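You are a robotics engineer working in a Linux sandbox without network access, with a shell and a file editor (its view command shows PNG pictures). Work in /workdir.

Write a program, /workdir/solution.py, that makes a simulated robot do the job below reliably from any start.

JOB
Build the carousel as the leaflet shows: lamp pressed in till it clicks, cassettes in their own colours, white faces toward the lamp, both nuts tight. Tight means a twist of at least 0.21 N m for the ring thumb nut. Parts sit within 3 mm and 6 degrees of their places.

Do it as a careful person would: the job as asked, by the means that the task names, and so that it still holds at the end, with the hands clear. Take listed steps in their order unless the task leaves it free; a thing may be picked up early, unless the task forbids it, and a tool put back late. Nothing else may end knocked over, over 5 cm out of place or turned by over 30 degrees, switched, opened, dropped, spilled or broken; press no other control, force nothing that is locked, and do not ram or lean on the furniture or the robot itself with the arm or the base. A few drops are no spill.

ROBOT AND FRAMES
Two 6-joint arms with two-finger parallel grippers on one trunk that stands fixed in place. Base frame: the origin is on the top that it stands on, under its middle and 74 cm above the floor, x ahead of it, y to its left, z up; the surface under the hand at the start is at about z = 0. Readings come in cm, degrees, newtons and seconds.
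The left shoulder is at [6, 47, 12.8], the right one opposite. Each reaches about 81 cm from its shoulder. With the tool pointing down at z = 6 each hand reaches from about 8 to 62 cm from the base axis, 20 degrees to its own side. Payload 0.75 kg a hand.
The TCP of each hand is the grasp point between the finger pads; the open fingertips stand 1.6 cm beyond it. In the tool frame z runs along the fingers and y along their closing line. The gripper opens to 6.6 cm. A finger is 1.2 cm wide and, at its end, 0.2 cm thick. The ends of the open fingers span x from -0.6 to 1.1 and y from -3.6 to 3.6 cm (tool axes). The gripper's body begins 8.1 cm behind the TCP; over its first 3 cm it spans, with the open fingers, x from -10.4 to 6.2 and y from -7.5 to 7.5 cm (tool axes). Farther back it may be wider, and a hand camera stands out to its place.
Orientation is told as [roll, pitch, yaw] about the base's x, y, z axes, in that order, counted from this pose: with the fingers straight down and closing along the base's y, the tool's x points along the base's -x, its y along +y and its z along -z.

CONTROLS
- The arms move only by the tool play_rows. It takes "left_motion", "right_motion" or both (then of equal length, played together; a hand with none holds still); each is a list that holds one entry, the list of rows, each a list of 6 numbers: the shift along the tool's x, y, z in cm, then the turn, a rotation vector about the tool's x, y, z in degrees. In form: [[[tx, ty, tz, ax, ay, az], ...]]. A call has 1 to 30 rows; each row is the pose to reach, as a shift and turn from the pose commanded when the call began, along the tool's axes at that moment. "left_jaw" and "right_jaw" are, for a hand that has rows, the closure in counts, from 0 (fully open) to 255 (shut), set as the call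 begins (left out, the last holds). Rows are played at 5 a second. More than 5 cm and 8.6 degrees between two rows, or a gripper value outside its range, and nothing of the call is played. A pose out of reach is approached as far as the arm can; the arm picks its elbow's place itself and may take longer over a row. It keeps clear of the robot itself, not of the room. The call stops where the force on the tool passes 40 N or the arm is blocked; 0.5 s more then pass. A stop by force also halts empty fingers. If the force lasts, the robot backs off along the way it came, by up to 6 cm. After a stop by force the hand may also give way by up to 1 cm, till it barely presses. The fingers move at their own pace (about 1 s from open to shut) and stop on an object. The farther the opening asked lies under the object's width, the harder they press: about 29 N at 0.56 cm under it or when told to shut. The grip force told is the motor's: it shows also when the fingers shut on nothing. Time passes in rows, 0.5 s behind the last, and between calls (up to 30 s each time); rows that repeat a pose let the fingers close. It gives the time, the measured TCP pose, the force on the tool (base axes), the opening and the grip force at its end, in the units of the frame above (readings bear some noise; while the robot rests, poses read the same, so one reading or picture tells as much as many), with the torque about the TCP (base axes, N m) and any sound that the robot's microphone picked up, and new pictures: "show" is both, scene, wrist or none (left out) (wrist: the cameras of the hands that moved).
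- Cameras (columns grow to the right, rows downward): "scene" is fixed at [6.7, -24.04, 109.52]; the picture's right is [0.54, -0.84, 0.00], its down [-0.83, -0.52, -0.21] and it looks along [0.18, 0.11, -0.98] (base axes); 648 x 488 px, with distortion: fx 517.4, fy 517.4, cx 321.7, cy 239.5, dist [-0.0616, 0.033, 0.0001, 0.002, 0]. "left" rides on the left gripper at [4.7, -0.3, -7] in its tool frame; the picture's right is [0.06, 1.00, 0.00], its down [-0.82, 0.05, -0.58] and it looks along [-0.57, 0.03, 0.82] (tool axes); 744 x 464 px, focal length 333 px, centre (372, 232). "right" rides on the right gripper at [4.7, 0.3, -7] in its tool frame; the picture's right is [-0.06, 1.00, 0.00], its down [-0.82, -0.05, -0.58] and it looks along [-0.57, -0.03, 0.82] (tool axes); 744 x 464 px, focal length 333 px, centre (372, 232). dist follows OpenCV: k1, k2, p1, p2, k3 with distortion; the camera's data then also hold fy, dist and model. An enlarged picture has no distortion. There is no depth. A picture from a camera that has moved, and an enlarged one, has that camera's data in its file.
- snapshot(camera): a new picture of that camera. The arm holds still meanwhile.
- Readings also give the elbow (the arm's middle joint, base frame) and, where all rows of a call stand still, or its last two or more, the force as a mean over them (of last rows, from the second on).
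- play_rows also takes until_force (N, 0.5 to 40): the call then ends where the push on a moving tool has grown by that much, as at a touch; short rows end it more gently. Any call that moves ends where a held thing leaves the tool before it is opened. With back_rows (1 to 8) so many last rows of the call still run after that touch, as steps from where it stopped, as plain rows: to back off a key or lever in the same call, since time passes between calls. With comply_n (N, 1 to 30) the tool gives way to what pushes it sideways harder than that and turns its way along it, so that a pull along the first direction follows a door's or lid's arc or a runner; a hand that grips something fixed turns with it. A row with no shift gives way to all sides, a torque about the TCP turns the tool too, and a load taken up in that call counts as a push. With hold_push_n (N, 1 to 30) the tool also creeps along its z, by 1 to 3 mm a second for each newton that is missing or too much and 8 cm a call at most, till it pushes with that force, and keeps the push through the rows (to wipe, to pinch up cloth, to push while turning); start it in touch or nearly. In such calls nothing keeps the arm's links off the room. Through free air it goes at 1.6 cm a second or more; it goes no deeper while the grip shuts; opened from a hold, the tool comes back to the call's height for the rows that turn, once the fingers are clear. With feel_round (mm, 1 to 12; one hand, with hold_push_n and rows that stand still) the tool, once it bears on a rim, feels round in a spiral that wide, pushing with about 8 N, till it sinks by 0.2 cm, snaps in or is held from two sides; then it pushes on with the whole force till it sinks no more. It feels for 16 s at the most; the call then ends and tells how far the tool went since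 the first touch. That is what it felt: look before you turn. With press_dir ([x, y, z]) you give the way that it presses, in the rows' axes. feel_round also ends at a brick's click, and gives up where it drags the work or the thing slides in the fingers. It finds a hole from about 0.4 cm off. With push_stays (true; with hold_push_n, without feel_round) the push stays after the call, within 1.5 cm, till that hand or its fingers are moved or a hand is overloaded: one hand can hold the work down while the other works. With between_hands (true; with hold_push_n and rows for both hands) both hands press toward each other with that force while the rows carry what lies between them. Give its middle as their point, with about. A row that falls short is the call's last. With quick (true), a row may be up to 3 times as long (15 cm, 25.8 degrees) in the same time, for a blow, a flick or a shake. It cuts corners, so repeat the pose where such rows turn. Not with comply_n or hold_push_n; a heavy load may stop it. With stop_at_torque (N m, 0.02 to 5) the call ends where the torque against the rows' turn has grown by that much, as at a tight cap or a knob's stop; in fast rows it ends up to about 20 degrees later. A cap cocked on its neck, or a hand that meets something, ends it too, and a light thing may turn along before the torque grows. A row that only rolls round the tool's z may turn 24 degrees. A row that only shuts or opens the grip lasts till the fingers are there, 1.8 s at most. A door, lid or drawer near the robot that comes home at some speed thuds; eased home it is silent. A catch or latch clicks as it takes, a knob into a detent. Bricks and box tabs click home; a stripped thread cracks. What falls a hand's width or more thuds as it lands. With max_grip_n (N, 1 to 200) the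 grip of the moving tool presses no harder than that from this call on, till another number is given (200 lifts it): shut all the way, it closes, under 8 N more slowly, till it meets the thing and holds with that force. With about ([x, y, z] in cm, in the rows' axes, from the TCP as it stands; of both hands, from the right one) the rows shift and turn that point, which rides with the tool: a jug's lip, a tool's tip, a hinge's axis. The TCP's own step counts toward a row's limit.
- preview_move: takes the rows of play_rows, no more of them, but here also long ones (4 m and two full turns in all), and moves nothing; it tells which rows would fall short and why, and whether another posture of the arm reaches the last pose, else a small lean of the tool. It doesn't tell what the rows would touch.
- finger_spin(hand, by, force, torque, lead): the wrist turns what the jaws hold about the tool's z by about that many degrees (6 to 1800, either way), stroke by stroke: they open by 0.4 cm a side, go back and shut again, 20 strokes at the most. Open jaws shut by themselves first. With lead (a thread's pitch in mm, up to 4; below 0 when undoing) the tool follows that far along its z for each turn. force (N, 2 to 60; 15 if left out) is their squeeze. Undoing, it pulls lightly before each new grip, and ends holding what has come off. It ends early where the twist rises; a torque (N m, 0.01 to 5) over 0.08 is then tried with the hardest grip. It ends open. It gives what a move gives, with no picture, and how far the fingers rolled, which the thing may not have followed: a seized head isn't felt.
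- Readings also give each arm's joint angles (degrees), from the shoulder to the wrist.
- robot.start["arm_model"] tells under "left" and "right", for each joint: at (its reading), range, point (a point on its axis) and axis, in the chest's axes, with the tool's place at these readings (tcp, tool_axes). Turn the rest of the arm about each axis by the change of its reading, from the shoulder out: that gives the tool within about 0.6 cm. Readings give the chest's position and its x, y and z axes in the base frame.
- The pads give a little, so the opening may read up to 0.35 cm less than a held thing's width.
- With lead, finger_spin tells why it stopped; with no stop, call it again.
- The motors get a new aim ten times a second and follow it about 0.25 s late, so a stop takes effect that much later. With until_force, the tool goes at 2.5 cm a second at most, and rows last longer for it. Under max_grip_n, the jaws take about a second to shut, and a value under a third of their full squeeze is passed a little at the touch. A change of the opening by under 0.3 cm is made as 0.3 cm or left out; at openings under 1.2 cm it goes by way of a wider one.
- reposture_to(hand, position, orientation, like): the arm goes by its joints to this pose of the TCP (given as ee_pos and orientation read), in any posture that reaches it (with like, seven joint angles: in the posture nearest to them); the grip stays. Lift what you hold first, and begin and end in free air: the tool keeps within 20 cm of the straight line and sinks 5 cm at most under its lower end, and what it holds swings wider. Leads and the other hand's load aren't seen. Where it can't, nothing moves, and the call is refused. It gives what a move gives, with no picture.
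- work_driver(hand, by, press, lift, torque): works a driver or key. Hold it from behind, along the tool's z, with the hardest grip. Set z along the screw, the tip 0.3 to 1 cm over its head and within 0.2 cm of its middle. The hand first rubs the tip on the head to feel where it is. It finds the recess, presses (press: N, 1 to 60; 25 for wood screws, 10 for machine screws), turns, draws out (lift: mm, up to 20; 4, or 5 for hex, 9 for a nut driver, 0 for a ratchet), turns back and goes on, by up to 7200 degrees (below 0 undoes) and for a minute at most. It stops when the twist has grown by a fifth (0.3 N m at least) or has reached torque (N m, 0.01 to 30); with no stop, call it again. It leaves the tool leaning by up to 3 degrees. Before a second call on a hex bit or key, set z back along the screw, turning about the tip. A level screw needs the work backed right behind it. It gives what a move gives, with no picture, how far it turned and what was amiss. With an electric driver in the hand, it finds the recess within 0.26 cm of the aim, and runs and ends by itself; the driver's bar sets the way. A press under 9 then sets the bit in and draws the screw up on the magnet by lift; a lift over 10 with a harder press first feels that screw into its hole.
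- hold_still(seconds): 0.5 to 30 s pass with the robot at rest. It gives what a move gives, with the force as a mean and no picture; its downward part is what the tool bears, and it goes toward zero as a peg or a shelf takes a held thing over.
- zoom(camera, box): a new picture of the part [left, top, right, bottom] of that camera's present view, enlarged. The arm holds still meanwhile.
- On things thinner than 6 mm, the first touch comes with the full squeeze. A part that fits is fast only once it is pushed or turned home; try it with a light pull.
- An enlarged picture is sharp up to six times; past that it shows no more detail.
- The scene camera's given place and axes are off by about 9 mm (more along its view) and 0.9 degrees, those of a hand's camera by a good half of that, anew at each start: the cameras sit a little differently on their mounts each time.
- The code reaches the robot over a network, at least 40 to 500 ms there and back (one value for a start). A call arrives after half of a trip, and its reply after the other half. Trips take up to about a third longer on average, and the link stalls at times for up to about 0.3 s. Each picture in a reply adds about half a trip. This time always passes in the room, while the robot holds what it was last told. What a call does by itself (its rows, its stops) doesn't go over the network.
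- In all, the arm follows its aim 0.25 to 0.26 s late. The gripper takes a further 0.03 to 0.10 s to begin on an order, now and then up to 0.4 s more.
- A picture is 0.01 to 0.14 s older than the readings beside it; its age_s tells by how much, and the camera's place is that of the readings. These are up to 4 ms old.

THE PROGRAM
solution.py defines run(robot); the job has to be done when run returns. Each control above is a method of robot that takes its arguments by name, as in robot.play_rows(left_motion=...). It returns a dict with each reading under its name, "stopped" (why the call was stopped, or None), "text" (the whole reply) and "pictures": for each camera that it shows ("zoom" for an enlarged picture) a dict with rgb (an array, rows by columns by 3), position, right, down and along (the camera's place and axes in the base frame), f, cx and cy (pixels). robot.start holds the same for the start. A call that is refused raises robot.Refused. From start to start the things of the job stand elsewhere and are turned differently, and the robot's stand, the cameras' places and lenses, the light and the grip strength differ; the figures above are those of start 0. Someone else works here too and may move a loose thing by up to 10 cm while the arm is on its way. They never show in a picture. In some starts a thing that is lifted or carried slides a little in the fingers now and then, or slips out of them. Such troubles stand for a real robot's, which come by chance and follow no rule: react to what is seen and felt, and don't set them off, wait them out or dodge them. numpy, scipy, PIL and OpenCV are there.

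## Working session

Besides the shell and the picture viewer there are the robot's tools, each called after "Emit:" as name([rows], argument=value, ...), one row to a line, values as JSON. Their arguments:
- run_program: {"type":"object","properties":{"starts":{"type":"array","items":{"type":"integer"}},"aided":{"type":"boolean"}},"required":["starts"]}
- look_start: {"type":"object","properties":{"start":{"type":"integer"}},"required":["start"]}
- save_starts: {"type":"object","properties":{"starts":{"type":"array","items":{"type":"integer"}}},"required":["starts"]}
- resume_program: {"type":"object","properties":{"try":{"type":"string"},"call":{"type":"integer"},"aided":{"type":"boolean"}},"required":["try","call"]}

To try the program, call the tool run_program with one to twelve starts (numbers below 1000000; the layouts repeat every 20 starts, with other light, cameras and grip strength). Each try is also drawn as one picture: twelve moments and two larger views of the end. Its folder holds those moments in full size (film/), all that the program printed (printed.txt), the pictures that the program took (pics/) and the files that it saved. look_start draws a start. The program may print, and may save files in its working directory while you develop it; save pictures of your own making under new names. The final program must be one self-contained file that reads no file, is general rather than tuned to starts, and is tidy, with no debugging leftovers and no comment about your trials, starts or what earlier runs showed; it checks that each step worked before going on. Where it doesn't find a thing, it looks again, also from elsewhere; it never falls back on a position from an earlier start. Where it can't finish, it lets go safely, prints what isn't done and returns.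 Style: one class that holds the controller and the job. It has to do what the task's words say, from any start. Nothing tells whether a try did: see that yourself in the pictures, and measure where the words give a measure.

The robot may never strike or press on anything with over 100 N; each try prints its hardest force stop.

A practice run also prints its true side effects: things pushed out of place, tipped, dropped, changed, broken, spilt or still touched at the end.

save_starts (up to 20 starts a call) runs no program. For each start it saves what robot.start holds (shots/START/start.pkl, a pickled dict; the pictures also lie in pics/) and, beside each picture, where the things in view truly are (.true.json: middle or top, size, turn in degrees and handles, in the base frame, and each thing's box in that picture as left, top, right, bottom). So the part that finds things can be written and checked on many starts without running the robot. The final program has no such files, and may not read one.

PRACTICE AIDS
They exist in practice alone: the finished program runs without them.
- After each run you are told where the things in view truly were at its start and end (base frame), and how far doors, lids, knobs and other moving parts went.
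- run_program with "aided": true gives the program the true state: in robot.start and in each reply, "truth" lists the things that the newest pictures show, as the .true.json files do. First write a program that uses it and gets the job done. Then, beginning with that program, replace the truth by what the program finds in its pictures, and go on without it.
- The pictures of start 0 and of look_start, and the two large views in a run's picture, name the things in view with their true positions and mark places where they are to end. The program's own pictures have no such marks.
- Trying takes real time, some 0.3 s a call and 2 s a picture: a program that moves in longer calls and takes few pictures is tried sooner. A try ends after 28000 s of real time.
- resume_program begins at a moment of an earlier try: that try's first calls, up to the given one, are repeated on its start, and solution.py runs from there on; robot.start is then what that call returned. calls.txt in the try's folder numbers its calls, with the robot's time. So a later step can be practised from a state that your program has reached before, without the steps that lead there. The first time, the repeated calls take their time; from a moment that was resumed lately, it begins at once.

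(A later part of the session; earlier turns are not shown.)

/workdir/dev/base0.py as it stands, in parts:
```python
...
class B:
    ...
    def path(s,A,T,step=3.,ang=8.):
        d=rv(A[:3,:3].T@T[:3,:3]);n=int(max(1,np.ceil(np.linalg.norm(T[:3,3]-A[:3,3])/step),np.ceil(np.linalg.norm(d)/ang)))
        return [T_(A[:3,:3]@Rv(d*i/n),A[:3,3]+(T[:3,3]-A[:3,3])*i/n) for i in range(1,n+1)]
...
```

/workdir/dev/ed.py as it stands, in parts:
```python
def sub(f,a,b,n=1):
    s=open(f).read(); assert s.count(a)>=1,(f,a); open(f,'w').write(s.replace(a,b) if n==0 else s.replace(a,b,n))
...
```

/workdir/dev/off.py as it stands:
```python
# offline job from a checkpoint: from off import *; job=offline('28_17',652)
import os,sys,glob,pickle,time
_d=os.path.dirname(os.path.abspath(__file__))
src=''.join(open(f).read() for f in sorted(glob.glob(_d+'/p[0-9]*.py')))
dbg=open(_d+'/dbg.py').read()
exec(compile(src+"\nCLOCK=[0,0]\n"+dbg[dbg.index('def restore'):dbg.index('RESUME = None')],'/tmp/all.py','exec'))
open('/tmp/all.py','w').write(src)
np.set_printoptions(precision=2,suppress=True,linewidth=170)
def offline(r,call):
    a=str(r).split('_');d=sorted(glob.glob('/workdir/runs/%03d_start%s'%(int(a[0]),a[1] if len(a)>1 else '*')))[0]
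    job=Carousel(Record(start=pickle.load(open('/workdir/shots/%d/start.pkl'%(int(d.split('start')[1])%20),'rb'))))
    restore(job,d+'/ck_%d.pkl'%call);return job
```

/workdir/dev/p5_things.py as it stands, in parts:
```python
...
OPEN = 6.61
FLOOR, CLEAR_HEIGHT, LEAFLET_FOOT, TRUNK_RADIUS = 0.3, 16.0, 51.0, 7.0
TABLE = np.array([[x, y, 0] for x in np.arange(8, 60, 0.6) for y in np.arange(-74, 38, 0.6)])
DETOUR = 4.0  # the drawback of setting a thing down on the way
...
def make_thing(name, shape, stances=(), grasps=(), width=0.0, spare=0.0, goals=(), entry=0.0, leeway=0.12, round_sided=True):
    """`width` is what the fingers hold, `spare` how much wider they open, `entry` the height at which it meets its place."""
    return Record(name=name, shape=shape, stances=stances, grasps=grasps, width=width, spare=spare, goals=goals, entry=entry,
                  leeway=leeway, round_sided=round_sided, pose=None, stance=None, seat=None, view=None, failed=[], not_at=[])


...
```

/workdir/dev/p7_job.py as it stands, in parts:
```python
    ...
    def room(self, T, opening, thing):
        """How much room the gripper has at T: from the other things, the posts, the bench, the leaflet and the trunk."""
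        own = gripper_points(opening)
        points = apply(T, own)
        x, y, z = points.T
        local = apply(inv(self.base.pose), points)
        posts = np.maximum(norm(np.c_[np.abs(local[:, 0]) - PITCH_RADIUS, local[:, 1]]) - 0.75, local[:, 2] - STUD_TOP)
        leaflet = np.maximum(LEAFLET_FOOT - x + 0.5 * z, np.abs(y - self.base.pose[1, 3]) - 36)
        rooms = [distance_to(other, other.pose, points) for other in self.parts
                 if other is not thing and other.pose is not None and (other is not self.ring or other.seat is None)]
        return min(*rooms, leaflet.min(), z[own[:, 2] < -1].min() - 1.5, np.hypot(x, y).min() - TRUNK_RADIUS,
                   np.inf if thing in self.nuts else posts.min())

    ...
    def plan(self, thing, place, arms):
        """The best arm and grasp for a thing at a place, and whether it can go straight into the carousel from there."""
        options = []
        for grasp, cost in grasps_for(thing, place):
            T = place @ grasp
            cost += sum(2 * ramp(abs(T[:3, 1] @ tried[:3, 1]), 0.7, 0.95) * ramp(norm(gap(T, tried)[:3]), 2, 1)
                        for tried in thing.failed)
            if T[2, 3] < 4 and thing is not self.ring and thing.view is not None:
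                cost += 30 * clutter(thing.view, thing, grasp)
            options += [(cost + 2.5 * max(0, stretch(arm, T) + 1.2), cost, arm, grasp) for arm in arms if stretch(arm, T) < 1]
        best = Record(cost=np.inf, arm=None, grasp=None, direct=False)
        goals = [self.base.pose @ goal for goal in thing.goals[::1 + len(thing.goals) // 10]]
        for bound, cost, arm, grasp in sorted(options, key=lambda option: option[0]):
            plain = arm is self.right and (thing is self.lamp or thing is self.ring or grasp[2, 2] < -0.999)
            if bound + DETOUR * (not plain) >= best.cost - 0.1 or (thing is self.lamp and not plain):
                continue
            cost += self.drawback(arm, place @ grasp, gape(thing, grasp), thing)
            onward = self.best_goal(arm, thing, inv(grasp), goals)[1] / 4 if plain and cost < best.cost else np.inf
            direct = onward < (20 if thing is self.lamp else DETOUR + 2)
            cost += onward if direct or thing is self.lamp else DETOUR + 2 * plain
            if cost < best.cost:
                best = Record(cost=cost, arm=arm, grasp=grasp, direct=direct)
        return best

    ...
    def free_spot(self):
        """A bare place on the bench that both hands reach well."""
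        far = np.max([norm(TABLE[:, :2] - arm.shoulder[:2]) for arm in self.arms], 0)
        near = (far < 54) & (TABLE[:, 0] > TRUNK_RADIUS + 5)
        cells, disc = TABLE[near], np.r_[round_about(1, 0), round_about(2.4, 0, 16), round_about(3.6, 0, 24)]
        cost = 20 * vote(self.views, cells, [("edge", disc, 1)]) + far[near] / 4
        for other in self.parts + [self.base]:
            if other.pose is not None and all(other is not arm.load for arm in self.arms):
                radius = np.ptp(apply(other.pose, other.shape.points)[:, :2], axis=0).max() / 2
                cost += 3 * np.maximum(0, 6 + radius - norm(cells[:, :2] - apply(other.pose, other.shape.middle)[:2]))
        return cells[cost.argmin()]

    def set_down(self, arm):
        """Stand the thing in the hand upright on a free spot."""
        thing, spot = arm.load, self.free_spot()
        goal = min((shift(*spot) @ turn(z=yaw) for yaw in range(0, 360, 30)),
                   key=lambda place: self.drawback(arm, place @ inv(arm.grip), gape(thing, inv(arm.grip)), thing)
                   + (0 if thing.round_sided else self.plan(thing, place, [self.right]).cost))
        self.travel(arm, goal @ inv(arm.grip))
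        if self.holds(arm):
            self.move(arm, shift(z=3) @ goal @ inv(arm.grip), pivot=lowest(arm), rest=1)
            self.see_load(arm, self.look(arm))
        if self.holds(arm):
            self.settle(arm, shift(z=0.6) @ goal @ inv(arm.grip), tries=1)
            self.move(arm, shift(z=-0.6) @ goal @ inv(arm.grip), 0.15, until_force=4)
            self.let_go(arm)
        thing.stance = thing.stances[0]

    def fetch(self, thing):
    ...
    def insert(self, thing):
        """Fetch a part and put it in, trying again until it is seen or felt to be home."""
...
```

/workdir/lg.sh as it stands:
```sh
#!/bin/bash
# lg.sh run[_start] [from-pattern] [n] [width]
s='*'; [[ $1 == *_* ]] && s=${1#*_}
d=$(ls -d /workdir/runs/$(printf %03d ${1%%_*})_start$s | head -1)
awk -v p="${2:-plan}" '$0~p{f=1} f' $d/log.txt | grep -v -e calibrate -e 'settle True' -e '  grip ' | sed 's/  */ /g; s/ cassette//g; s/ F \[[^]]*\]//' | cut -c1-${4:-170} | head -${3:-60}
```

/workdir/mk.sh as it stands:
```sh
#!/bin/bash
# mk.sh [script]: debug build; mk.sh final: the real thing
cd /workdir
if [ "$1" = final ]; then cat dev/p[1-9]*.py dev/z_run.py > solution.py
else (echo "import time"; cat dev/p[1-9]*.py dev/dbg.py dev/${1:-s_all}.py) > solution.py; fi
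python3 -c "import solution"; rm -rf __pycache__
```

View /workdir/v/a.jpg

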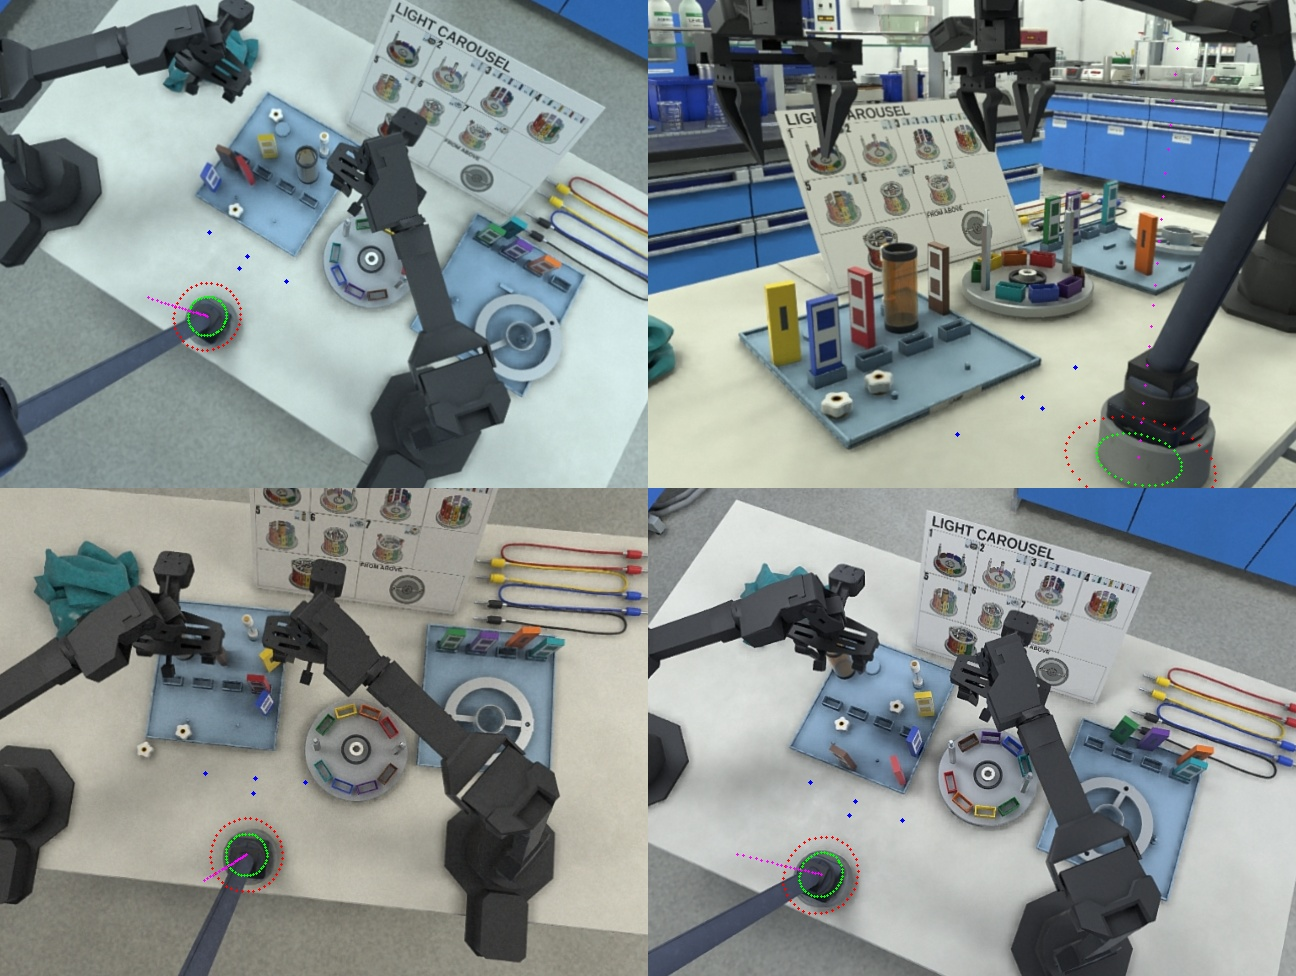

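```bash
cd /workdir; ./lg.sh 28_15 "^ 43[0-9]" 22 150; echo; ./lg.sh 28_15 "^ 69[0-9]" 32 150; echo; ./lg.sh 28_13 "^ 57[0-9]" 25 150
```

```text
 434 607.9 descend right 0.00
 437 612.0 take right filter sleeve True
 437 612.0 free_spot [12.2 -0.2 0. ]
 438 613.3 < play_rows stopped in row 1 (right hand): the held thing left the tool; the commanded pose is now the measured one
 439 614.7 set_down right None
 457 642.7 locate filter sleeve [12.44 -0.04 -0.15] -0.00 0.23
 457 642.7 search filter sleeve None
 457 642.7 plan filter sleeve right False 7.27 grasp [ 0. 0. 11.] tilt 24.00
 460 649.2 fit inspect v86 filter sleeve 0.77 [ 0.06 0.3 0.15 0.92 -0.7 -0. ]
 460 649.2 inspect right filter sleeve True
 460 649.2 plan filter sleeve right False 7.54 grasp [ 0. 0. 11.] tilt 24.00
 463 651.9 fit take v87 filter sleeve 0.81 [ 0.02 0.01 0.09 0.08 -0.17 -0. ]
 468 657.7 descend right 0.00
 471 661.9 take right filter sleeve True
 471 661.9 free_spot [26. -0.2 0. ]
 475 668.9 fit see_load v88 filter sleeve 0.72 [-0.07 0.07 0.03 0.2 0.7 -0.01]
 475 668.9 load True [4.48 0.08 9.95] [142.66 -81.99 -30.45] 4.40
 479 673.5 < play_rows stopped in row 3 (right hand): FORCE; 
 481 676.4 set_down right None
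 481 676.4 plan filter sleeve right True 0.07 grasp [ 0. 0. 11.] tilt 0.00
 484 679.6 fit inspect v89 filter sleeve 0.74 [-0.16 -0.23 0. -0.27 0.37 -0. ]
 484 679.6 inspect right filter sleeve True

 693 998.3 fit inspect v120 second nut 0.61 [-0.11 -0.1 0.67 0.59 0.23 69.57]
 693 998.3 inspect right second nut True
 693 998.3 plan second nut right True 0.09 grasp [0. 0. 2.05] tilt 0.00
 696 1001.4 fit take v121 second nut 0.58 [ 0. 0.01 -0.15 0.52 0.02 0.81]
 701 1007.2 descend right 0.00
 704 1010.7 take right second nut True
 705 1012.7 < play_rows stopped in row 5 (right hand): the held thing left the tool; the commanded pose is now the measured one
 707 1014.2 load False 0.00
 707 1014.2 bring_over second nut False
 724 1039.0 locate second nut [25.81 -0.14 0.3 ] -1.27 0.04
 724 1039.0 search second nut None
 724 1039.0 plan second nut right True 0.08 grasp [0. 0. 2.05] tilt 0.00
 726 1043.3 fit inspect v130 second nut 0.64 [-0.26 -0.33 0.98 0.49 -0.27 -1.77]
 726 1043.3 inspect right second nut True
 726 1043.3 plan second nut right True 0.10 grasp [0. 0. 2.05] tilt 0.00
 729 1046.4 fit take v131 second nut 0.58 [-0.1 0.01 -0.03 0.48 0.27 -0.04]
 734 1051.9 descend right 0.00
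 737 1055.6 take right second nut True
 740 1059.0 fit see_load v132 second nut 0.62 [ 0.06 0.21 -0.28 5.57 1.62 0.54]
 740 1059.0 load True [-0.22 0.07 2.12] [-80.51 159.59 -8.92] 3.11
 740 1059.0 fit see_base v132 top ring 0.71 [-0.02 -0.02 0. 0.18 0.32 0.06]
 743 1061.8 fit see_base v133 top ring 0.78 [-0.01 0.02 0.02 0.04 -0.21 0.24]
 743 1061.8 fit bring_over v133 second nut 0.62 [ 0. 0. -0. 0. 0. 0.]
 752 1071.3 bring_over second nut True
 758 1080.6 fit see_base v134 top ring 0.72 [ 0.01 0.01 -0.04 0.02 0.03 -0.05]
 758 1080.6 fit regrip v134 second nut 0.69 [ 0. 0.01 0. -0.06 0.72 -2.11]
 759 1082.1 regrip second nut True
 764 1092.2 fit see_base v135 top ring 0.67 [-0. -0.04 0. -0.24 0.11 0.2 ]
 764 1092.2 fit regrip v135 second nut 0.71 [ 0.02 -0.02 -0.09 -0.09 0.14 0.82]
 765 1093.7 regrip second nut True
 770 1102.5 fit see_base v136 top ring 0.68 [ 0. 0.03 0.02 0. -0.1 -0.27]
 770 1102.5 fit regrip v136 second nut 0.68 [-0.03 -0.01 -0.09 -0.19 -0.05 1.4 ]

 570 852.0 fit inspect v99 first nut 0.52 [ 0.12 -0.12 0.88 0.16 -0.07 -3.13]
 570 852.0 inspect right first nut True
 570 852.0 plan first nut right True 0.46 grasp [0. 0. 2.05] tilt 0.00
 573 856.0 fit take v100 first nut 0.65 [-0.03 0.05 -0.33 0.27 -0.27 -0.38]
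 578 862.7 descend right 0.00
 581 866.5 take right first nut True
 584 870.9 fit see_load v101 first nut 0.49 [-0. 0.01 -0.22 0.39 -0.08 -0.25]
 584 870.9 fit see_load v101 first nut 0.49 [ 0.32 0.28 -0.28 7.93 -9.14 -0.35]
 584 870.9 fit see_load v101 first nut 0.49 [-0.33 -0.25 -0.24 -6.95 9. -0.2 ]
 584 870.9 fit see_load v101 first nut 0.37 [ 0.57 0.49 -0.39 14.01 -16.32 -0.54]
 584 870.9 fit see_load v101 first nut 0.44 [ -0.57 -0.46 -0.36 -11.36 14.05 0.47]
 584 870.9 load True [0.1 0.01 2.27] [ -0.3 179.64 -0.32] 2.91
 584 870.9 fit see_base v101 top ring 0.77 [ 0.09 0.07 -0.01 -0.09 0.02 -0.31]
 587 874.6 fit see_base v102 top ring 0.73 [ 0.02 -0. -0. 0.02 -0.07 0.1 ]
 587 874.6 fit bring_over v102 first nut 0.49 [ 0.02 0.01 -0.04 0. 0. -0. ]
 593 882.2 bring_over first nut True
 600 893.5 fit see_base v103 top ring 0.64 [-0.07 0.04 -0.02 0.06 -0.49 0.13]
 600 893.5 fit regrip v103 first nut 0.60 [-0. -0.01 -0.01 0.57 0.7 -0.26]
 602 896.4 regrip first nut True
 607 905.9 fit see_base v104 top ring 0.63 [-0.02 -0.01 0.03 -0.1 -0.07 0.04]
 607 905.9 fit regrip v104 first nut 0.67 [ 0. 0.01 -0.09 0.16 -0. -1.39]
 608 907.7 regrip first nut True
 613 917.6 fit see_base v105 top ring 0.62 [ 0.02 0. 0.04 0.21 0.03 -0.18]
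 613 917.6 fit regrip v105 first nut 0.65 [-0.01 -0.01 -0.13 -0.35 0.05 -0.2 ]
 614 919.4 regrip first nut True
```

```bash
cd /workdir; cat > /tmp/e.py <<'EOF'
import sys;sys.path.insert(0,'/workdir/dev')
from ed import *
import os;os.chdir('/workdir/dev')
sub('p5_things.py','LEAFLET_FOOT, TRUNK_RADIUS = 0.3, 16.0, 51.0, 7.0','LEAFLET_FOOT, MAST_RADIUS = 0.3, 16.0, 51.0, 6.0')
sub('p5_things.py','view=None, failed=[], not_at=[])','view=None, failed=[], not_at=[],\n                  detours=0)')
sub('p7_job.py','the leaflet and the trunk."""','the leaflet and the mast."""')
sub('p7_job.py','''np.hypot(x, y).min() - TRUNK_RADIUS,''','''mast.min(),''')
sub('p7_job.py','''        rooms = [distance_to''','''        mast = np.hypot(x, y) - MAST_RADIUS + np.minimum(z, 15) / 5
        rooms = [distance_to''')
sub('p7_job.py','TABLE[:, 0] > TRUNK_RADIUS + 5','TABLE[:, 0] > MAST_RADIUS + 6')
sub('p7_job.py','''direct=False)
''','''direct=False)
        detour = DETOUR * (1 + 2 * thing.detours)
''')
sub('p7_job.py','bound + DETOUR * (not plain)','bound + detour * (not plain)')
sub('p7_job.py','else DETOUR + 2)','else detour + 2)')
sub('p7_job.py','else DETOUR + 2 * plain','else detour + 2 * plain')
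sub('p7_job.py','''        thing.stance = thing.stances[0]
''','''        thing.stance, thing.detours = thing.stances[0], thing.detours + 1
''')
EOF
cat dev/ed.py | head; python3 /tmp/e.py; ./mk.sh
```

```text
def sub(f,a,b,n=1):
    s=open(f).read(); assert s.count(a)>=1,(f,a); open(f,'w').write(s.replace(a,b) if n==0 else s.replace(a,b,n))
def between(f,a,b,new):
    s=open(f).read(); i=s.index(a); j=s.index(b,i) if b else len(s); open(f,'w').write(s[:i]+new+s[j:])
```

Emit:
run_program(starts=[17,18,19,3,8,10])

```text
start 17: the program ran to its end; ended at 1179 s after 662 calls; force stops 0; side effects: none; picture: runs/029_start17/film.png
truly, at the start (base frame, cm): carousel base middle [22.2, -17.8, 7.2], turned 93.0 degrees; red strip cassette middle [32.5, 2.0, 5.5], turned -90.0 degrees; orange strip cassette middle [46.5, -47.5, 5.5], turned 95.0 degrees; yellow strip cassette middle [37.7, 0.4, 5.5], turned 138.0 degrees; green strip cassette middle [44.8, -34.0, 5.5], turned -90.0 degrees; teal strip cassette middle [44.8, -52.0, 5.5], turned -90.0 degrees; blue strip cassette middle [28.8, 0.4, 5.5], turned -26.0 degrees; purple strip cassette middle [44.8, -40.0, 5.5], turned -90.0 degrees; brown strip cassette middle [38.2, 10.6, 5.5], turned -166.0 degrees; filter sleeve middle [39.2, 18.8, 6.1], turned -32.0 degrees; carousel top ring middle [30.5, -43.0, 2.5], turned -90.0 degrees; arc lamp middle [43.5, 5.0, 5.7], turned -90.0 degrees; ring thumb nut middle [18.0, 23.6, 0.9], turned 65.0 degrees; ring thumb nut middle [22.3, 16.3, 1.4], turned -25.0 degrees; lamp tray middle [35.0, 11.0, 1.1], turned -90.0 degrees; light carousel leaflet middle [62.5, -15.1, 13.3], turned -93.0 degrees
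truly, at the end (base frame, cm): carousel base middle [22.2, -17.8, 7.2], turned 93.0 degrees; red strip cassette middle [27.0, -23.7, 7.0], turned -141.0 degrees; orange strip cassette middle [29.6, -19.7, 7.0], turned -105.0 degrees; yellow strip cassette middle [29.3, -15.1, 7.0], turned -69.0 degrees; green strip cassette middle [26.4, -11.4, 7.0], turned -33.0 degrees; teal strip cassette middle [17.4, -12.0, 7.0], turned 39.0 degrees; blue strip cassette middle [14.8, -15.8, 7.0], turned 75.0 degrees; brown strip cassette middle [18.1, -24.2, 7.0], turned 146.0 degrees; filter sleeve middle [22.1, -17.8, 7.6], turned -74.0 degrees; carousel top ring middle [22.2, -17.9, 13.4], turned -87.0 degrees; arc lamp middle [22.2, -17.8, 7.2], turned -85.0 degrees; ring thumb nut middle [22.6, -25.4, 13.8], turned -31.0 degrees; ring thumb nut middle [21.8, -10.2, 13.8], turned -133.0 degrees; ring tray middle [35.0, -43.0, 1.1], turned -90.0 degrees; teal test t-shirt middle [50.0, 40.6, 2.8], its own corners (two of the hem, then the upper outer ends) [[56.3, 38.8, 0.2], [53.4, 47.5, 0.2], [50.4, 50.2, 0.1], [54.4, 32.4, 0.1]], the middle of its top edge [40.0, 42.7, 0.2], 20% lying open; black coupling middle [51.5, -42.3, 0.9], turned 148.0 degrees
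The carousel is built.

start 18: the program ran to its end; ended at 944 s after 644 calls; force stops 0; side effects: none; picture: runs/029_start18/film.png
truly, at the start (base frame, cm): carousel base middle [26.3, -27.7, 7.2], turned -1.0 degrees; red strip cassette middle [29.3, 7.6, 5.5], turned 59.0 degrees; orange strip cassette middle [44.8, -56.0, 5.5], turned -90.0 degrees; yellow strip cassette middle [20.3, 2.7, 5.0], turned -91.0 degrees; green strip cassette middle [44.8, -44.0, 5.5], turned -90.0 degrees; teal strip cassette middle [50.3, -43.0, 5.0], turned 87.0 degrees; blue strip cassette middle [30.2, 12.4, 5.5], turned -51.0 degrees; purple strip cassette middle [48.1, -51.6, 5.5], turned 99.0 degrees; brown strip cassette middle [36.4, -7.2, 5.5], turned 52.0 degrees; filter sleeve middle [38.0, 8.1, 6.1], turned -40.0 degrees; carousel top ring middle [30.7, -58.9, 2.3], turned 75.0 degrees; arc lamp middle [43.9, -4.5, 5.7], turned -92.0 degrees; ring thumb nut middle [26.2, 2.8, 1.4], turned -116.0 degrees; ring thumb nut middle [26.9, -5.7, 1.4], turned -58.0 degrees; lamp tray middle [35.6, 1.9, 1.1], turned -92.0 degrees; light carousel leaflet middle [62.0, -26.0, 13.3], turned -90.0 degrees
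truly, at the end (base frame, cm): carousel base middle [26.3, -27.8, 7.2], turned -1.0 degrees; red strip cassette middle [20.1, -32.2, 7.0], turned 126.0 degrees; orange strip cassette middle [23.8, -35.0, 7.0], turned 161.0 degrees; yellow strip cassette middle [28.6, -35.0, 7.0], turned -162.0 degrees; green strip cassette middle [32.4, -32.2, 7.0], turned -126.0 degrees; teal strip cassette middle [32.5, -23.4, 7.0], turned -54.0 degrees; blue strip cassette middle [28.7, -20.6, 7.0], turned -19.0 degrees; purple strip cassette middle [24.0, -20.6, 7.0], turned 17.0 degrees; brown strip cassette middle [20.2, -23.2, 7.0], turned 54.0 degrees; filter sleeve middle [26.2, -27.8, 7.6], turned -99.0 degrees; carousel top ring middle [26.2, -27.8, 13.4], turned 179.0 degrees; arc lamp middle [26.3, -27.8, 7.2], turned -93.0 degrees; ring thumb nut middle [18.7, -27.7, 13.8], turned -132.0 degrees; ring thumb nut middle [33.9, -27.8, 13.8], turned -106.0 degrees; ring tray middle [35.0, -53.0, 1.1], turned -90.0 degrees; teal test t-shirt middle [50.0, 30.6, 2.8], its own corners (two of the hem, then the upper outer ends) [[56.3, 28.8, 0.2], [53.4, 37.5, 0.2], [50.4, 40.2, 0.1], [54.4, 22.4, 0.1]], the middle of its top edge [40.0, 32.7, 0.2], 20% lying open
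The carousel is built.

start 19: the program ran to its end; ended at 681 s after 463 calls; force stops 0; side effects: none; picture: runs/029_start19/film.png
truly, at the start (base frame, cm): carousel base middle [29.3, -21.0, 7.2], turned 101.0 degrees; red strip cassette middle [38.1, -2.2, 5.5], turned -168.0 degrees; orange strip cassette middle [50.2, -63.0, 1.5], turned 36.0 degrees; yellow strip cassette middle [29.8, 15.8, 5.5], turned -11.0 degrees; green strip cassette middle [44.8, -39.0, 5.5], turned -90.0 degrees; teal strip cassette middle [48.0, -46.5, 5.5], turned -103.0 degrees; blue strip cassette middle [36.2, 2.3, 5.5], turned 121.0 degrees; purple strip cassette middle [44.8, -45.0, 5.5], turned -90.0 degrees; brown strip cassette middle [23.4, 16.0, 5.5], turned 175.0 degrees; filter sleeve middle [40.1, 14.1, 6.1], turned 57.0 degrees; carousel top ring middle [28.7, -51.1, 2.2], turned -14.0 degrees; arc lamp middle [43.5, 0.0, 5.7], turned -90.0 degrees; ring thumb nut middle [23.2, 10.0, 1.4], turned -169.0 degrees; ring thumb nut middle [26.8, 4.3, 1.4], turned -33.0 degrees; lamp tray middle [35.0, 6.0, 1.1], turned -90.0 degrees; light carousel leaflet middle [61.2, -18.8, 13.3], turned -91.0 degrees
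truly, at the end (base frame, cm): carousel base middle [29.3, -21.0, 7.2], turned 101.0 degrees; red strip cassette middle [36.9, 3.4, 1.1], turned -168.0 degrees; orange strip cassette middle [36.9, -21.8, 7.0], turned -97.0 degrees; yellow strip cassette middle [36.0, -17.3, 7.0], turned -61.0 degrees; green strip cassette middle [32.5, -14.0, 7.0], turned -25.0 degrees; teal strip cassette middle [23.7, -15.8, 7.0], turned 47.0 degrees; blue strip cassette middle [21.7, -20.1, 7.0], turned 83.0 degrees; purple strip cassette middle [22.6, -24.6, 7.0], turned 119.0 degrees; brown strip cassette middle [26.2, -27.9, 7.0], turned 155.0 degrees; filter sleeve middle [33.6, 16.4, 4.4], turned 69.0 degrees; carousel top ring middle [28.7, -51.1, 2.2], turned -14.0 degrees; arc lamp middle [29.3, -21.0, 7.2], turned -93.0 degrees; ring thumb nut middle [23.2, 10.0, 1.4], turned -169.0 degrees; ring thumb nut middle [26.8, 4.3, 1.4], turned -33.0 degrees; ring tray middle [35.0, -48.0, 1.1], turned -90.0 degrees; teal test t-shirt middle [50.6, 38.9, 2.1], its own corners (two of the hem, then the upper outer ends) [[57.4, 39.7, 0.2], [51.0, 46.5, 0.2], [47.5, 47.2, 0.1], [58.2, 34.3, 0.1]], the middle of its top edge [40.0, 37.2, 0.2], 20% lying open
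Stopped, because the red cassette was not found. Not done: red cassette, filter sleeve, top ring, first nut, second nut.

start 3: the program ran to its end; ended at 1145 s after 765 calls; force stops 0; side effects: none; picture: runs/029_start3/film.png
truly, at the start (base frame, cm): carousel base middle [31.1, -19.2, 7.2], turned -88.0 degrees; red strip cassette middle [37.7, -3.8, 5.5], turned -115.0 degrees; yellow strip cassette middle [23.3, 8.9, 5.5], turned 66.0 degrees; green strip cassette middle [47.9, -42.2, 5.5], turned 93.0 degrees; teal strip cassette middle [44.8, -57.0, 5.5], turned -90.0 degrees; blue strip cassette middle [37.1, 8.5, 5.5], turned 87.0 degrees; purple strip cassette middle [47.5, -55.0, 5.5], turned 79.0 degrees; brown strip cassette middle [27.7, 0.5, 5.5], turned -76.0 degrees; filter sleeve middle [42.2, 11.8, 6.1], turned -93.0 degrees; carousel top ring middle [29.9, -53.5, 2.4], turned -14.0 degrees; arc lamp middle [41.6, 0.8, 5.7], turned -93.0 degrees; ring thumb nut middle [23.7, 17.5, 1.4], turned -2.0 degrees; ring thumb nut middle [28.2, 14.7, 1.4], turned 9.0 degrees; lamp tray middle [33.5, 7.3, 1.1], turned -93.0 degrees; light carousel leaflet middle [62.0, -21.0, 13.3], turned -90.0 degrees; teal test t-shirt middle [50.0, 35.6, 2.8], its own corners (two of the hem, then the upper outer ends) [[56.3, 33.8, 0.2], [53.4, 42.5, 0.2], [50.4, 45.2, 0.1], [54.4, 27.4, 0.1]], the middle of its top edge [40.0, 37.7, 0.2], 20% lying open
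truly, at the end (base frame, cm): carousel base middle [31.0, -19.3, 7.2], turned -88.0 degrees; red strip cassette middle [26.3, -13.3, 7.0], turned 38.0 degrees; orange strip cassette middle [23.6, -17.2, 7.0], turned 74.0 degrees; yellow strip cassette middle [23.8, -21.8, 7.0], turned 110.0 degrees; green strip cassette middle [26.7, -25.5, 7.0], turned 146.0 degrees; teal strip cassette middle [35.7, -25.2, 7.0], turned -142.0 degrees; blue strip cassette middle [38.2, -21.4, 7.0], turned -106.0 degrees; purple strip cassette middle [38.1, -16.7, 7.0], turned -70.0 degrees; brown strip cassette middle [35.3, -13.0, 7.0], turned -34.0 degrees; filter sleeve middle [30.9, -19.2, 7.6], turned -150.0 degrees; carousel top ring middle [30.9, -19.2, 13.4], turned -88.0 degrees; arc lamp middle [31.0, -19.3, 7.2], turned -91.0 degrees; ring thumb nut middle [30.7, -11.7, 13.8], turned -1.0 degrees; ring thumb nut middle [31.3, -26.9, 13.8], turned -60.0 degrees; ring tray middle [35.0, -48.0, 1.1], turned -90.0 degrees; teal test t-shirt middle [50.0, 35.6, 2.8], its own corners (two of the hem, then the upper outer ends) [[56.3, 33.8, 0.2], [53.4, 42.5, 0.2], [50.4, 45.2, 0.1], [54.4, 27.4, 0.1]], the middle of its top edge [40.0, 37.7, 0.2], 20% lying open
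The carousel is built.

start 8: the program ran to its end; ended at 1223 s after 715 calls; force stops 0; side effects: none; picture: runs/029_start8/film.png
truly, at the start (base frame, cm): carousel base middle [31.8, -21.1, 7.2], turned -92.0 degrees; red strip cassette middle [24.5, 15.6, 5.5], turned 64.0 degrees; orange strip cassette middle [44.8, -51.0, 5.5], turned -90.0 degrees; yellow strip cassette middle [34.9, 16.7, 5.5], turned -47.0 degrees; green strip cassette middle [44.8, -39.0, 5.5], turned -90.0 degrees; teal strip cassette middle [44.8, -57.0, 5.5], turned -90.0 degrees; blue strip cassette middle [39.2, -3.0, 5.5], turned 179.0 degrees; purple strip cassette middle [44.8, -45.0, 5.5], turned -90.0 degrees; brown strip cassette middle [27.7, -4.4, 5.5], turned 42.0 degrees; filter sleeve middle [23.7, 7.5, 6.1], turned 79.0 degrees; carousel top ring middle [32.3, -56.5, 2.5], turned -91.0 degrees; arc lamp middle [43.5, 0.0, 5.7], turned -90.0 degrees; ring thumb nut middle [39.1, 1.0, 1.4], turned -73.0 degrees; ring thumb nut middle [36.3, 9.5, 1.4], turned -104.0 degrees; lamp tray middle [35.0, 6.0, 1.1], turned -90.0 degrees; light carousel leaflet middle [61.6, -20.3, 13.3], turned -88.0 degrees
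truly, at the end (base frame, cm): carousel base middle [31.8, -21.1, 7.2], turned -92.0 degrees; red strip cassette middle [27.4, -14.9, 7.0], turned 34.0 degrees; orange strip cassette middle [24.6, -18.6, 7.0], turned 71.0 degrees; yellow strip cassette middle [24.5, -23.3, 7.0], turned 107.0 degrees; green strip cassette middle [27.1, -27.1, 7.0], turned 143.0 degrees; teal strip cassette middle [36.0, -27.4, 7.0], turned -145.0 degrees; blue strip cassette middle [38.9, -23.7, 7.0], turned -109.0 degrees; purple strip cassette middle [39.0, -19.0, 7.0], turned -74.0 degrees; brown strip cassette middle [36.4, -15.1, 7.0], turned -37.0 degrees; filter sleeve middle [31.7, -21.1, 7.6], turned 48.0 degrees; carousel top ring middle [31.7, -21.0, 13.4], turned -91.0 degrees; arc lamp middle [31.8, -21.1, 7.2], turned -92.0 degrees; ring thumb nut middle [32.0, -13.5, 13.8], turned -73.0 degrees; ring thumb nut middle [31.6, -28.7, 13.8], turned 154.0 degrees; ring tray middle [35.0, -48.0, 1.1], turned -90.0 degrees; teal test t-shirt middle [50.0, 35.6, 2.8], its own corners (two of the hem, then the upper outer ends) [[56.3, 33.8, 0.2], [53.4, 42.5, 0.2], [50.4, 45.2, 0.1], [54.4, 27.4, 0.1]], the middle of its top edge [40.0, 37.7, 0.2], 20% lying open
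The carousel is built.

start 10: the program ran to its end; ended at 1017 s after 716 calls; force stops 0; side effects: none; picture: runs/029_start10/film.png
truly, at the start (base frame, cm): carousel base middle [29.6, -20.5, 7.2], turned -99.0 degrees; red strip cassette middle [37.7, 0.6, 5.5], turned -60.0 degrees; orange strip cassette middle [44.8, -51.0, 5.5], turned -90.0 degrees; yellow strip cassette middle [47.0, 16.4, 5.5], turned -97.0 degrees; green strip cassette middle [44.8, -39.0, 5.5], turned -90.0 degrees; teal strip cassette middle [44.8, -57.0, 5.5], turned -90.0 degrees; blue strip cassette middle [25.7, -2.3, 5.5], turned -171.0 degrees; purple strip cassette middle [44.8, -45.0, 5.5], turned -90.0 degrees; brown strip cassette middle [29.5, 4.9, 5.5], turned 30.0 degrees; filter sleeve middle [38.4, 8.4, 6.1], turned -138.0 degrees; carousel top ring middle [30.9, -51.8, 2.3], turned -62.0 degrees; arc lamp middle [43.9, 0.0, 5.7], turned -92.0 degrees; ring thumb nut middle [26.3, 9.8, 1.4], turned 73.0 degrees; ring thumb nut middle [26.0, 16.2, 1.4], turned 71.0 degrees; lamp tray middle [35.5, 6.2, 1.1], turned -92.0 degrees; teal test t-shirt middle [50.0, 35.6, 2.8], its own corners (two of the hem, then the upper outer ends) [[56.3, 33.8, 0.2], [53.4, 42.5, 0.2], [50.4, 45.2, 0.1], [54.4, 27.4, 0.1]], the middle of its top edge [40.0, 37.7, 0.2], 20% lying open
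truly, at the end (base frame, cm): carousel base middle [29.6, -20.5, 7.2], turned -99.0 degrees; red strip cassette middle [26.1, -13.8, 7.0], turned 27.0 degrees; orange strip cassette middle [22.8, -17.0, 7.0], turned 63.0 degrees; yellow strip cassette middle [22.1, -21.8, 7.0], turned 99.0 degrees; green strip cassette middle [24.3, -25.9, 7.0], turned 135.0 degrees; teal strip cassette middle [33.1, -27.3, 7.0], turned -153.0 degrees; blue strip cassette middle [36.4, -24.0, 7.0], turned -117.0 degrees; purple strip cassette middle [37.1, -19.4, 7.0], turned -81.0 degrees; brown strip cassette middle [35.0, -15.2, 7.0], turned -45.0 degrees; filter sleeve middle [29.6, -20.5, 7.6], turned 172.0 degrees; carousel top ring middle [29.6, -20.5, 13.4], turned -99.0 degrees; arc lamp middle [29.6, -20.5, 7.2], turned -93.0 degrees; ring thumb nut middle [28.4, -28.0, 13.8], turned -11.0 degrees; ring thumb nut middle [30.8, -13.0, 13.8], turned 18.0 degrees; ring tray middle [35.0, -48.0, 1.1], turned -90.0 degrees; teal test t-shirt middle [50.0, 35.6, 2.8], its own corners (two of the hem, then the upper outer ends) [[56.3, 33.8, 0.2], [53.4, 42.5, 0.2], [50.4, 45.2, 0.1], [54.4, 27.4, 0.1]], the middle of its top edge [40.0, 37.7, 0.2], 20% lying open
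The carousel is built.
```

```bash
cd /workdir; python3 an.py 29 16; ./lg.sh 29_19 "insert yellow" 90 140 | grep -v -e settle -e free_spot
```

```text
== 029_start10  716 1017.1 real 599.60 MB 333 3
   267 fit see_load v56 yellow 0.88 [0.0 0.0 -0.5 1.1 -0.1 0.2]
   383 in_place red False
   383 drop_in red False
== 029_start17  662 1178.9 real 620.44 MB 321 0
== 029_start18  644 944.3 real 554.74 MB 328 2
   278 in_place yellow False
   278 drop_in yellow False
== 029_start19  463 680.7 real 400.75 MB 344 7
   412 fit inspect v73 red 0.00 [-0.1 0.1 0.0 0.1 0.3 178.6]
   414 fit inspect v74 red 0.00 [-0.1 -0.0 0.0 0.1 -0.0 -0.8]
   416 fit inspect v75 red 0.00 [-0.2 -0.2 0.0 -0.0 0.4 177.3]
   416 inspect right red False
   433 locate red False False False
   447 locate red False False False
   461 locate red False False False
== 029_start3  765 1144.4 real 653.80 MB 328 7
   204 in_place blue False
   204 drop_in blue False
   494 fit take v90 first nut 0.02 [-0.0 0.0 0.1 0.0 0.0 0.2]
   494 take left first nut False
   497 fit inspect v91 first nut 0.00 [0.1 0.1 -0.0 0.0 0.0 0.4]
   497 inspect left first nut False
   514 search first nut None
== 029_start8  715 1222.7 real 652.06 MB 333 4
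   174 in_place blue False
   174 drop_in blue False
   313 in_place yellow False
   313 drop_in yellow False
 352 508.6 insert yellow None
 352 508.6 CHECKPOINT
 352 508.6 plan orange right False 6.72 grasp [-0.07 1.15 5.96] tilt 63.68
 356 518.1 fit inspect v65 orange 0.86 [-0.41 -0.25 0.92 1.41 2.44 1.58]
 356 518.1 inspect right orange True
 356 518.1 plan orange right False 7.03 grasp [-0.1 1.17 5.91] tilt 66.22
 359 521.5 fit take v66 orange 0.88 [-0.02 -0.05 -0.07 -0.04 -0.03 -0.21]
 364 527.2 descend right 0.00
 367 530.6 take right orange True
 372 543.3 fit see_load v67 orange 0.86 [ 0.03 0. -0.1 -0.35 0.24 -0.16]
 372 543.3 load True [4.81 0. 3.29] [-82.47 -89.85 53.49] 3.15
 376 548.4 < play_rows stopped in row 6 (right hand): FORCE; 
 378 550.8 set_down right None
 378 550.8 plan orange right True 0.11 grasp [0. 0. 9.2] tilt 0.00
 382 557.5 fit inspect v68 orange 0.79 [-0.18 -0.05 -0.2 -0.23 0.33 0.69]
 382 557.5 inspect right orange True
 382 557.5 plan orange right True 0.11 grasp [0. 0. 9.2] tilt 0.00
 385 560.4 fit take v69 orange 0.88 [ 0.07 -0.02 0.04 -0.08 -0.02 -0.07]
 393 569.5 descend right 0.00
 396 573.0 take right orange True
 399 577.0 fit see_load v70 orange 0.86 [ 0.08 -0.13 0.07 -0.51 -0.46 -0.24]
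 399 577.0 load True [ 0.12 -0.09 9.16] [-179.51 -0.19 0.37] 1.09
 399 577.0 fit see_base v70 base 0.76 [-0.07 -0.02 0.05 -0.85 -0.17 0.09]
 402 580.6 fit see_base v71 base 0.71 [ 0.08 0.01 -0.07 0.78 0.05 -0.06]
 402 580.6 fit bring_over v71 orange 0.80 [-0.01 -0. 0. -0. 0.03 -0.01]
 405 584.1 bring_over orange True
 406 586.4 descend right 0.00
 406 586.4 lower orange True
 409 588.8 fit see_base v72 base 0.59 [0.02 0.03 0.02 0.04 0.02 0.03]
 409 588.8 fit in_place v72 orange 0.80 [ 0.02 -0.11 0.01 -1.15 0.05 -0.05]
 409 588.8 in_place orange True
 409 588.8 drop_in orange True
 409 588.8 insert orange None
 409 588.8 CHECKPOINT
 409 588.8 plan red right True 1.90 grasp [0.6 0. 9.2] tilt 0.00
 412 593.2 fit inspect v73 red 0.00 [ -0.13 0.1 0.01 0.12 0.33 178.57]
 414 595.6 fit inspect v74 red 0.00 [-0.06 -0. 0. 0.08 -0.01 -0.84]
 416 597.9 fit inspect v75 red 0.00 [ -0.17 -0.16 0.04 -0.03 0.37 177.35]
 416 597.9 inspect right red False
 433 622.8 locate red False False False
 447 648.0 locate red False False False
 461 673.1 locate red False False False
 463 680.7 real 400.75 MB 344
```

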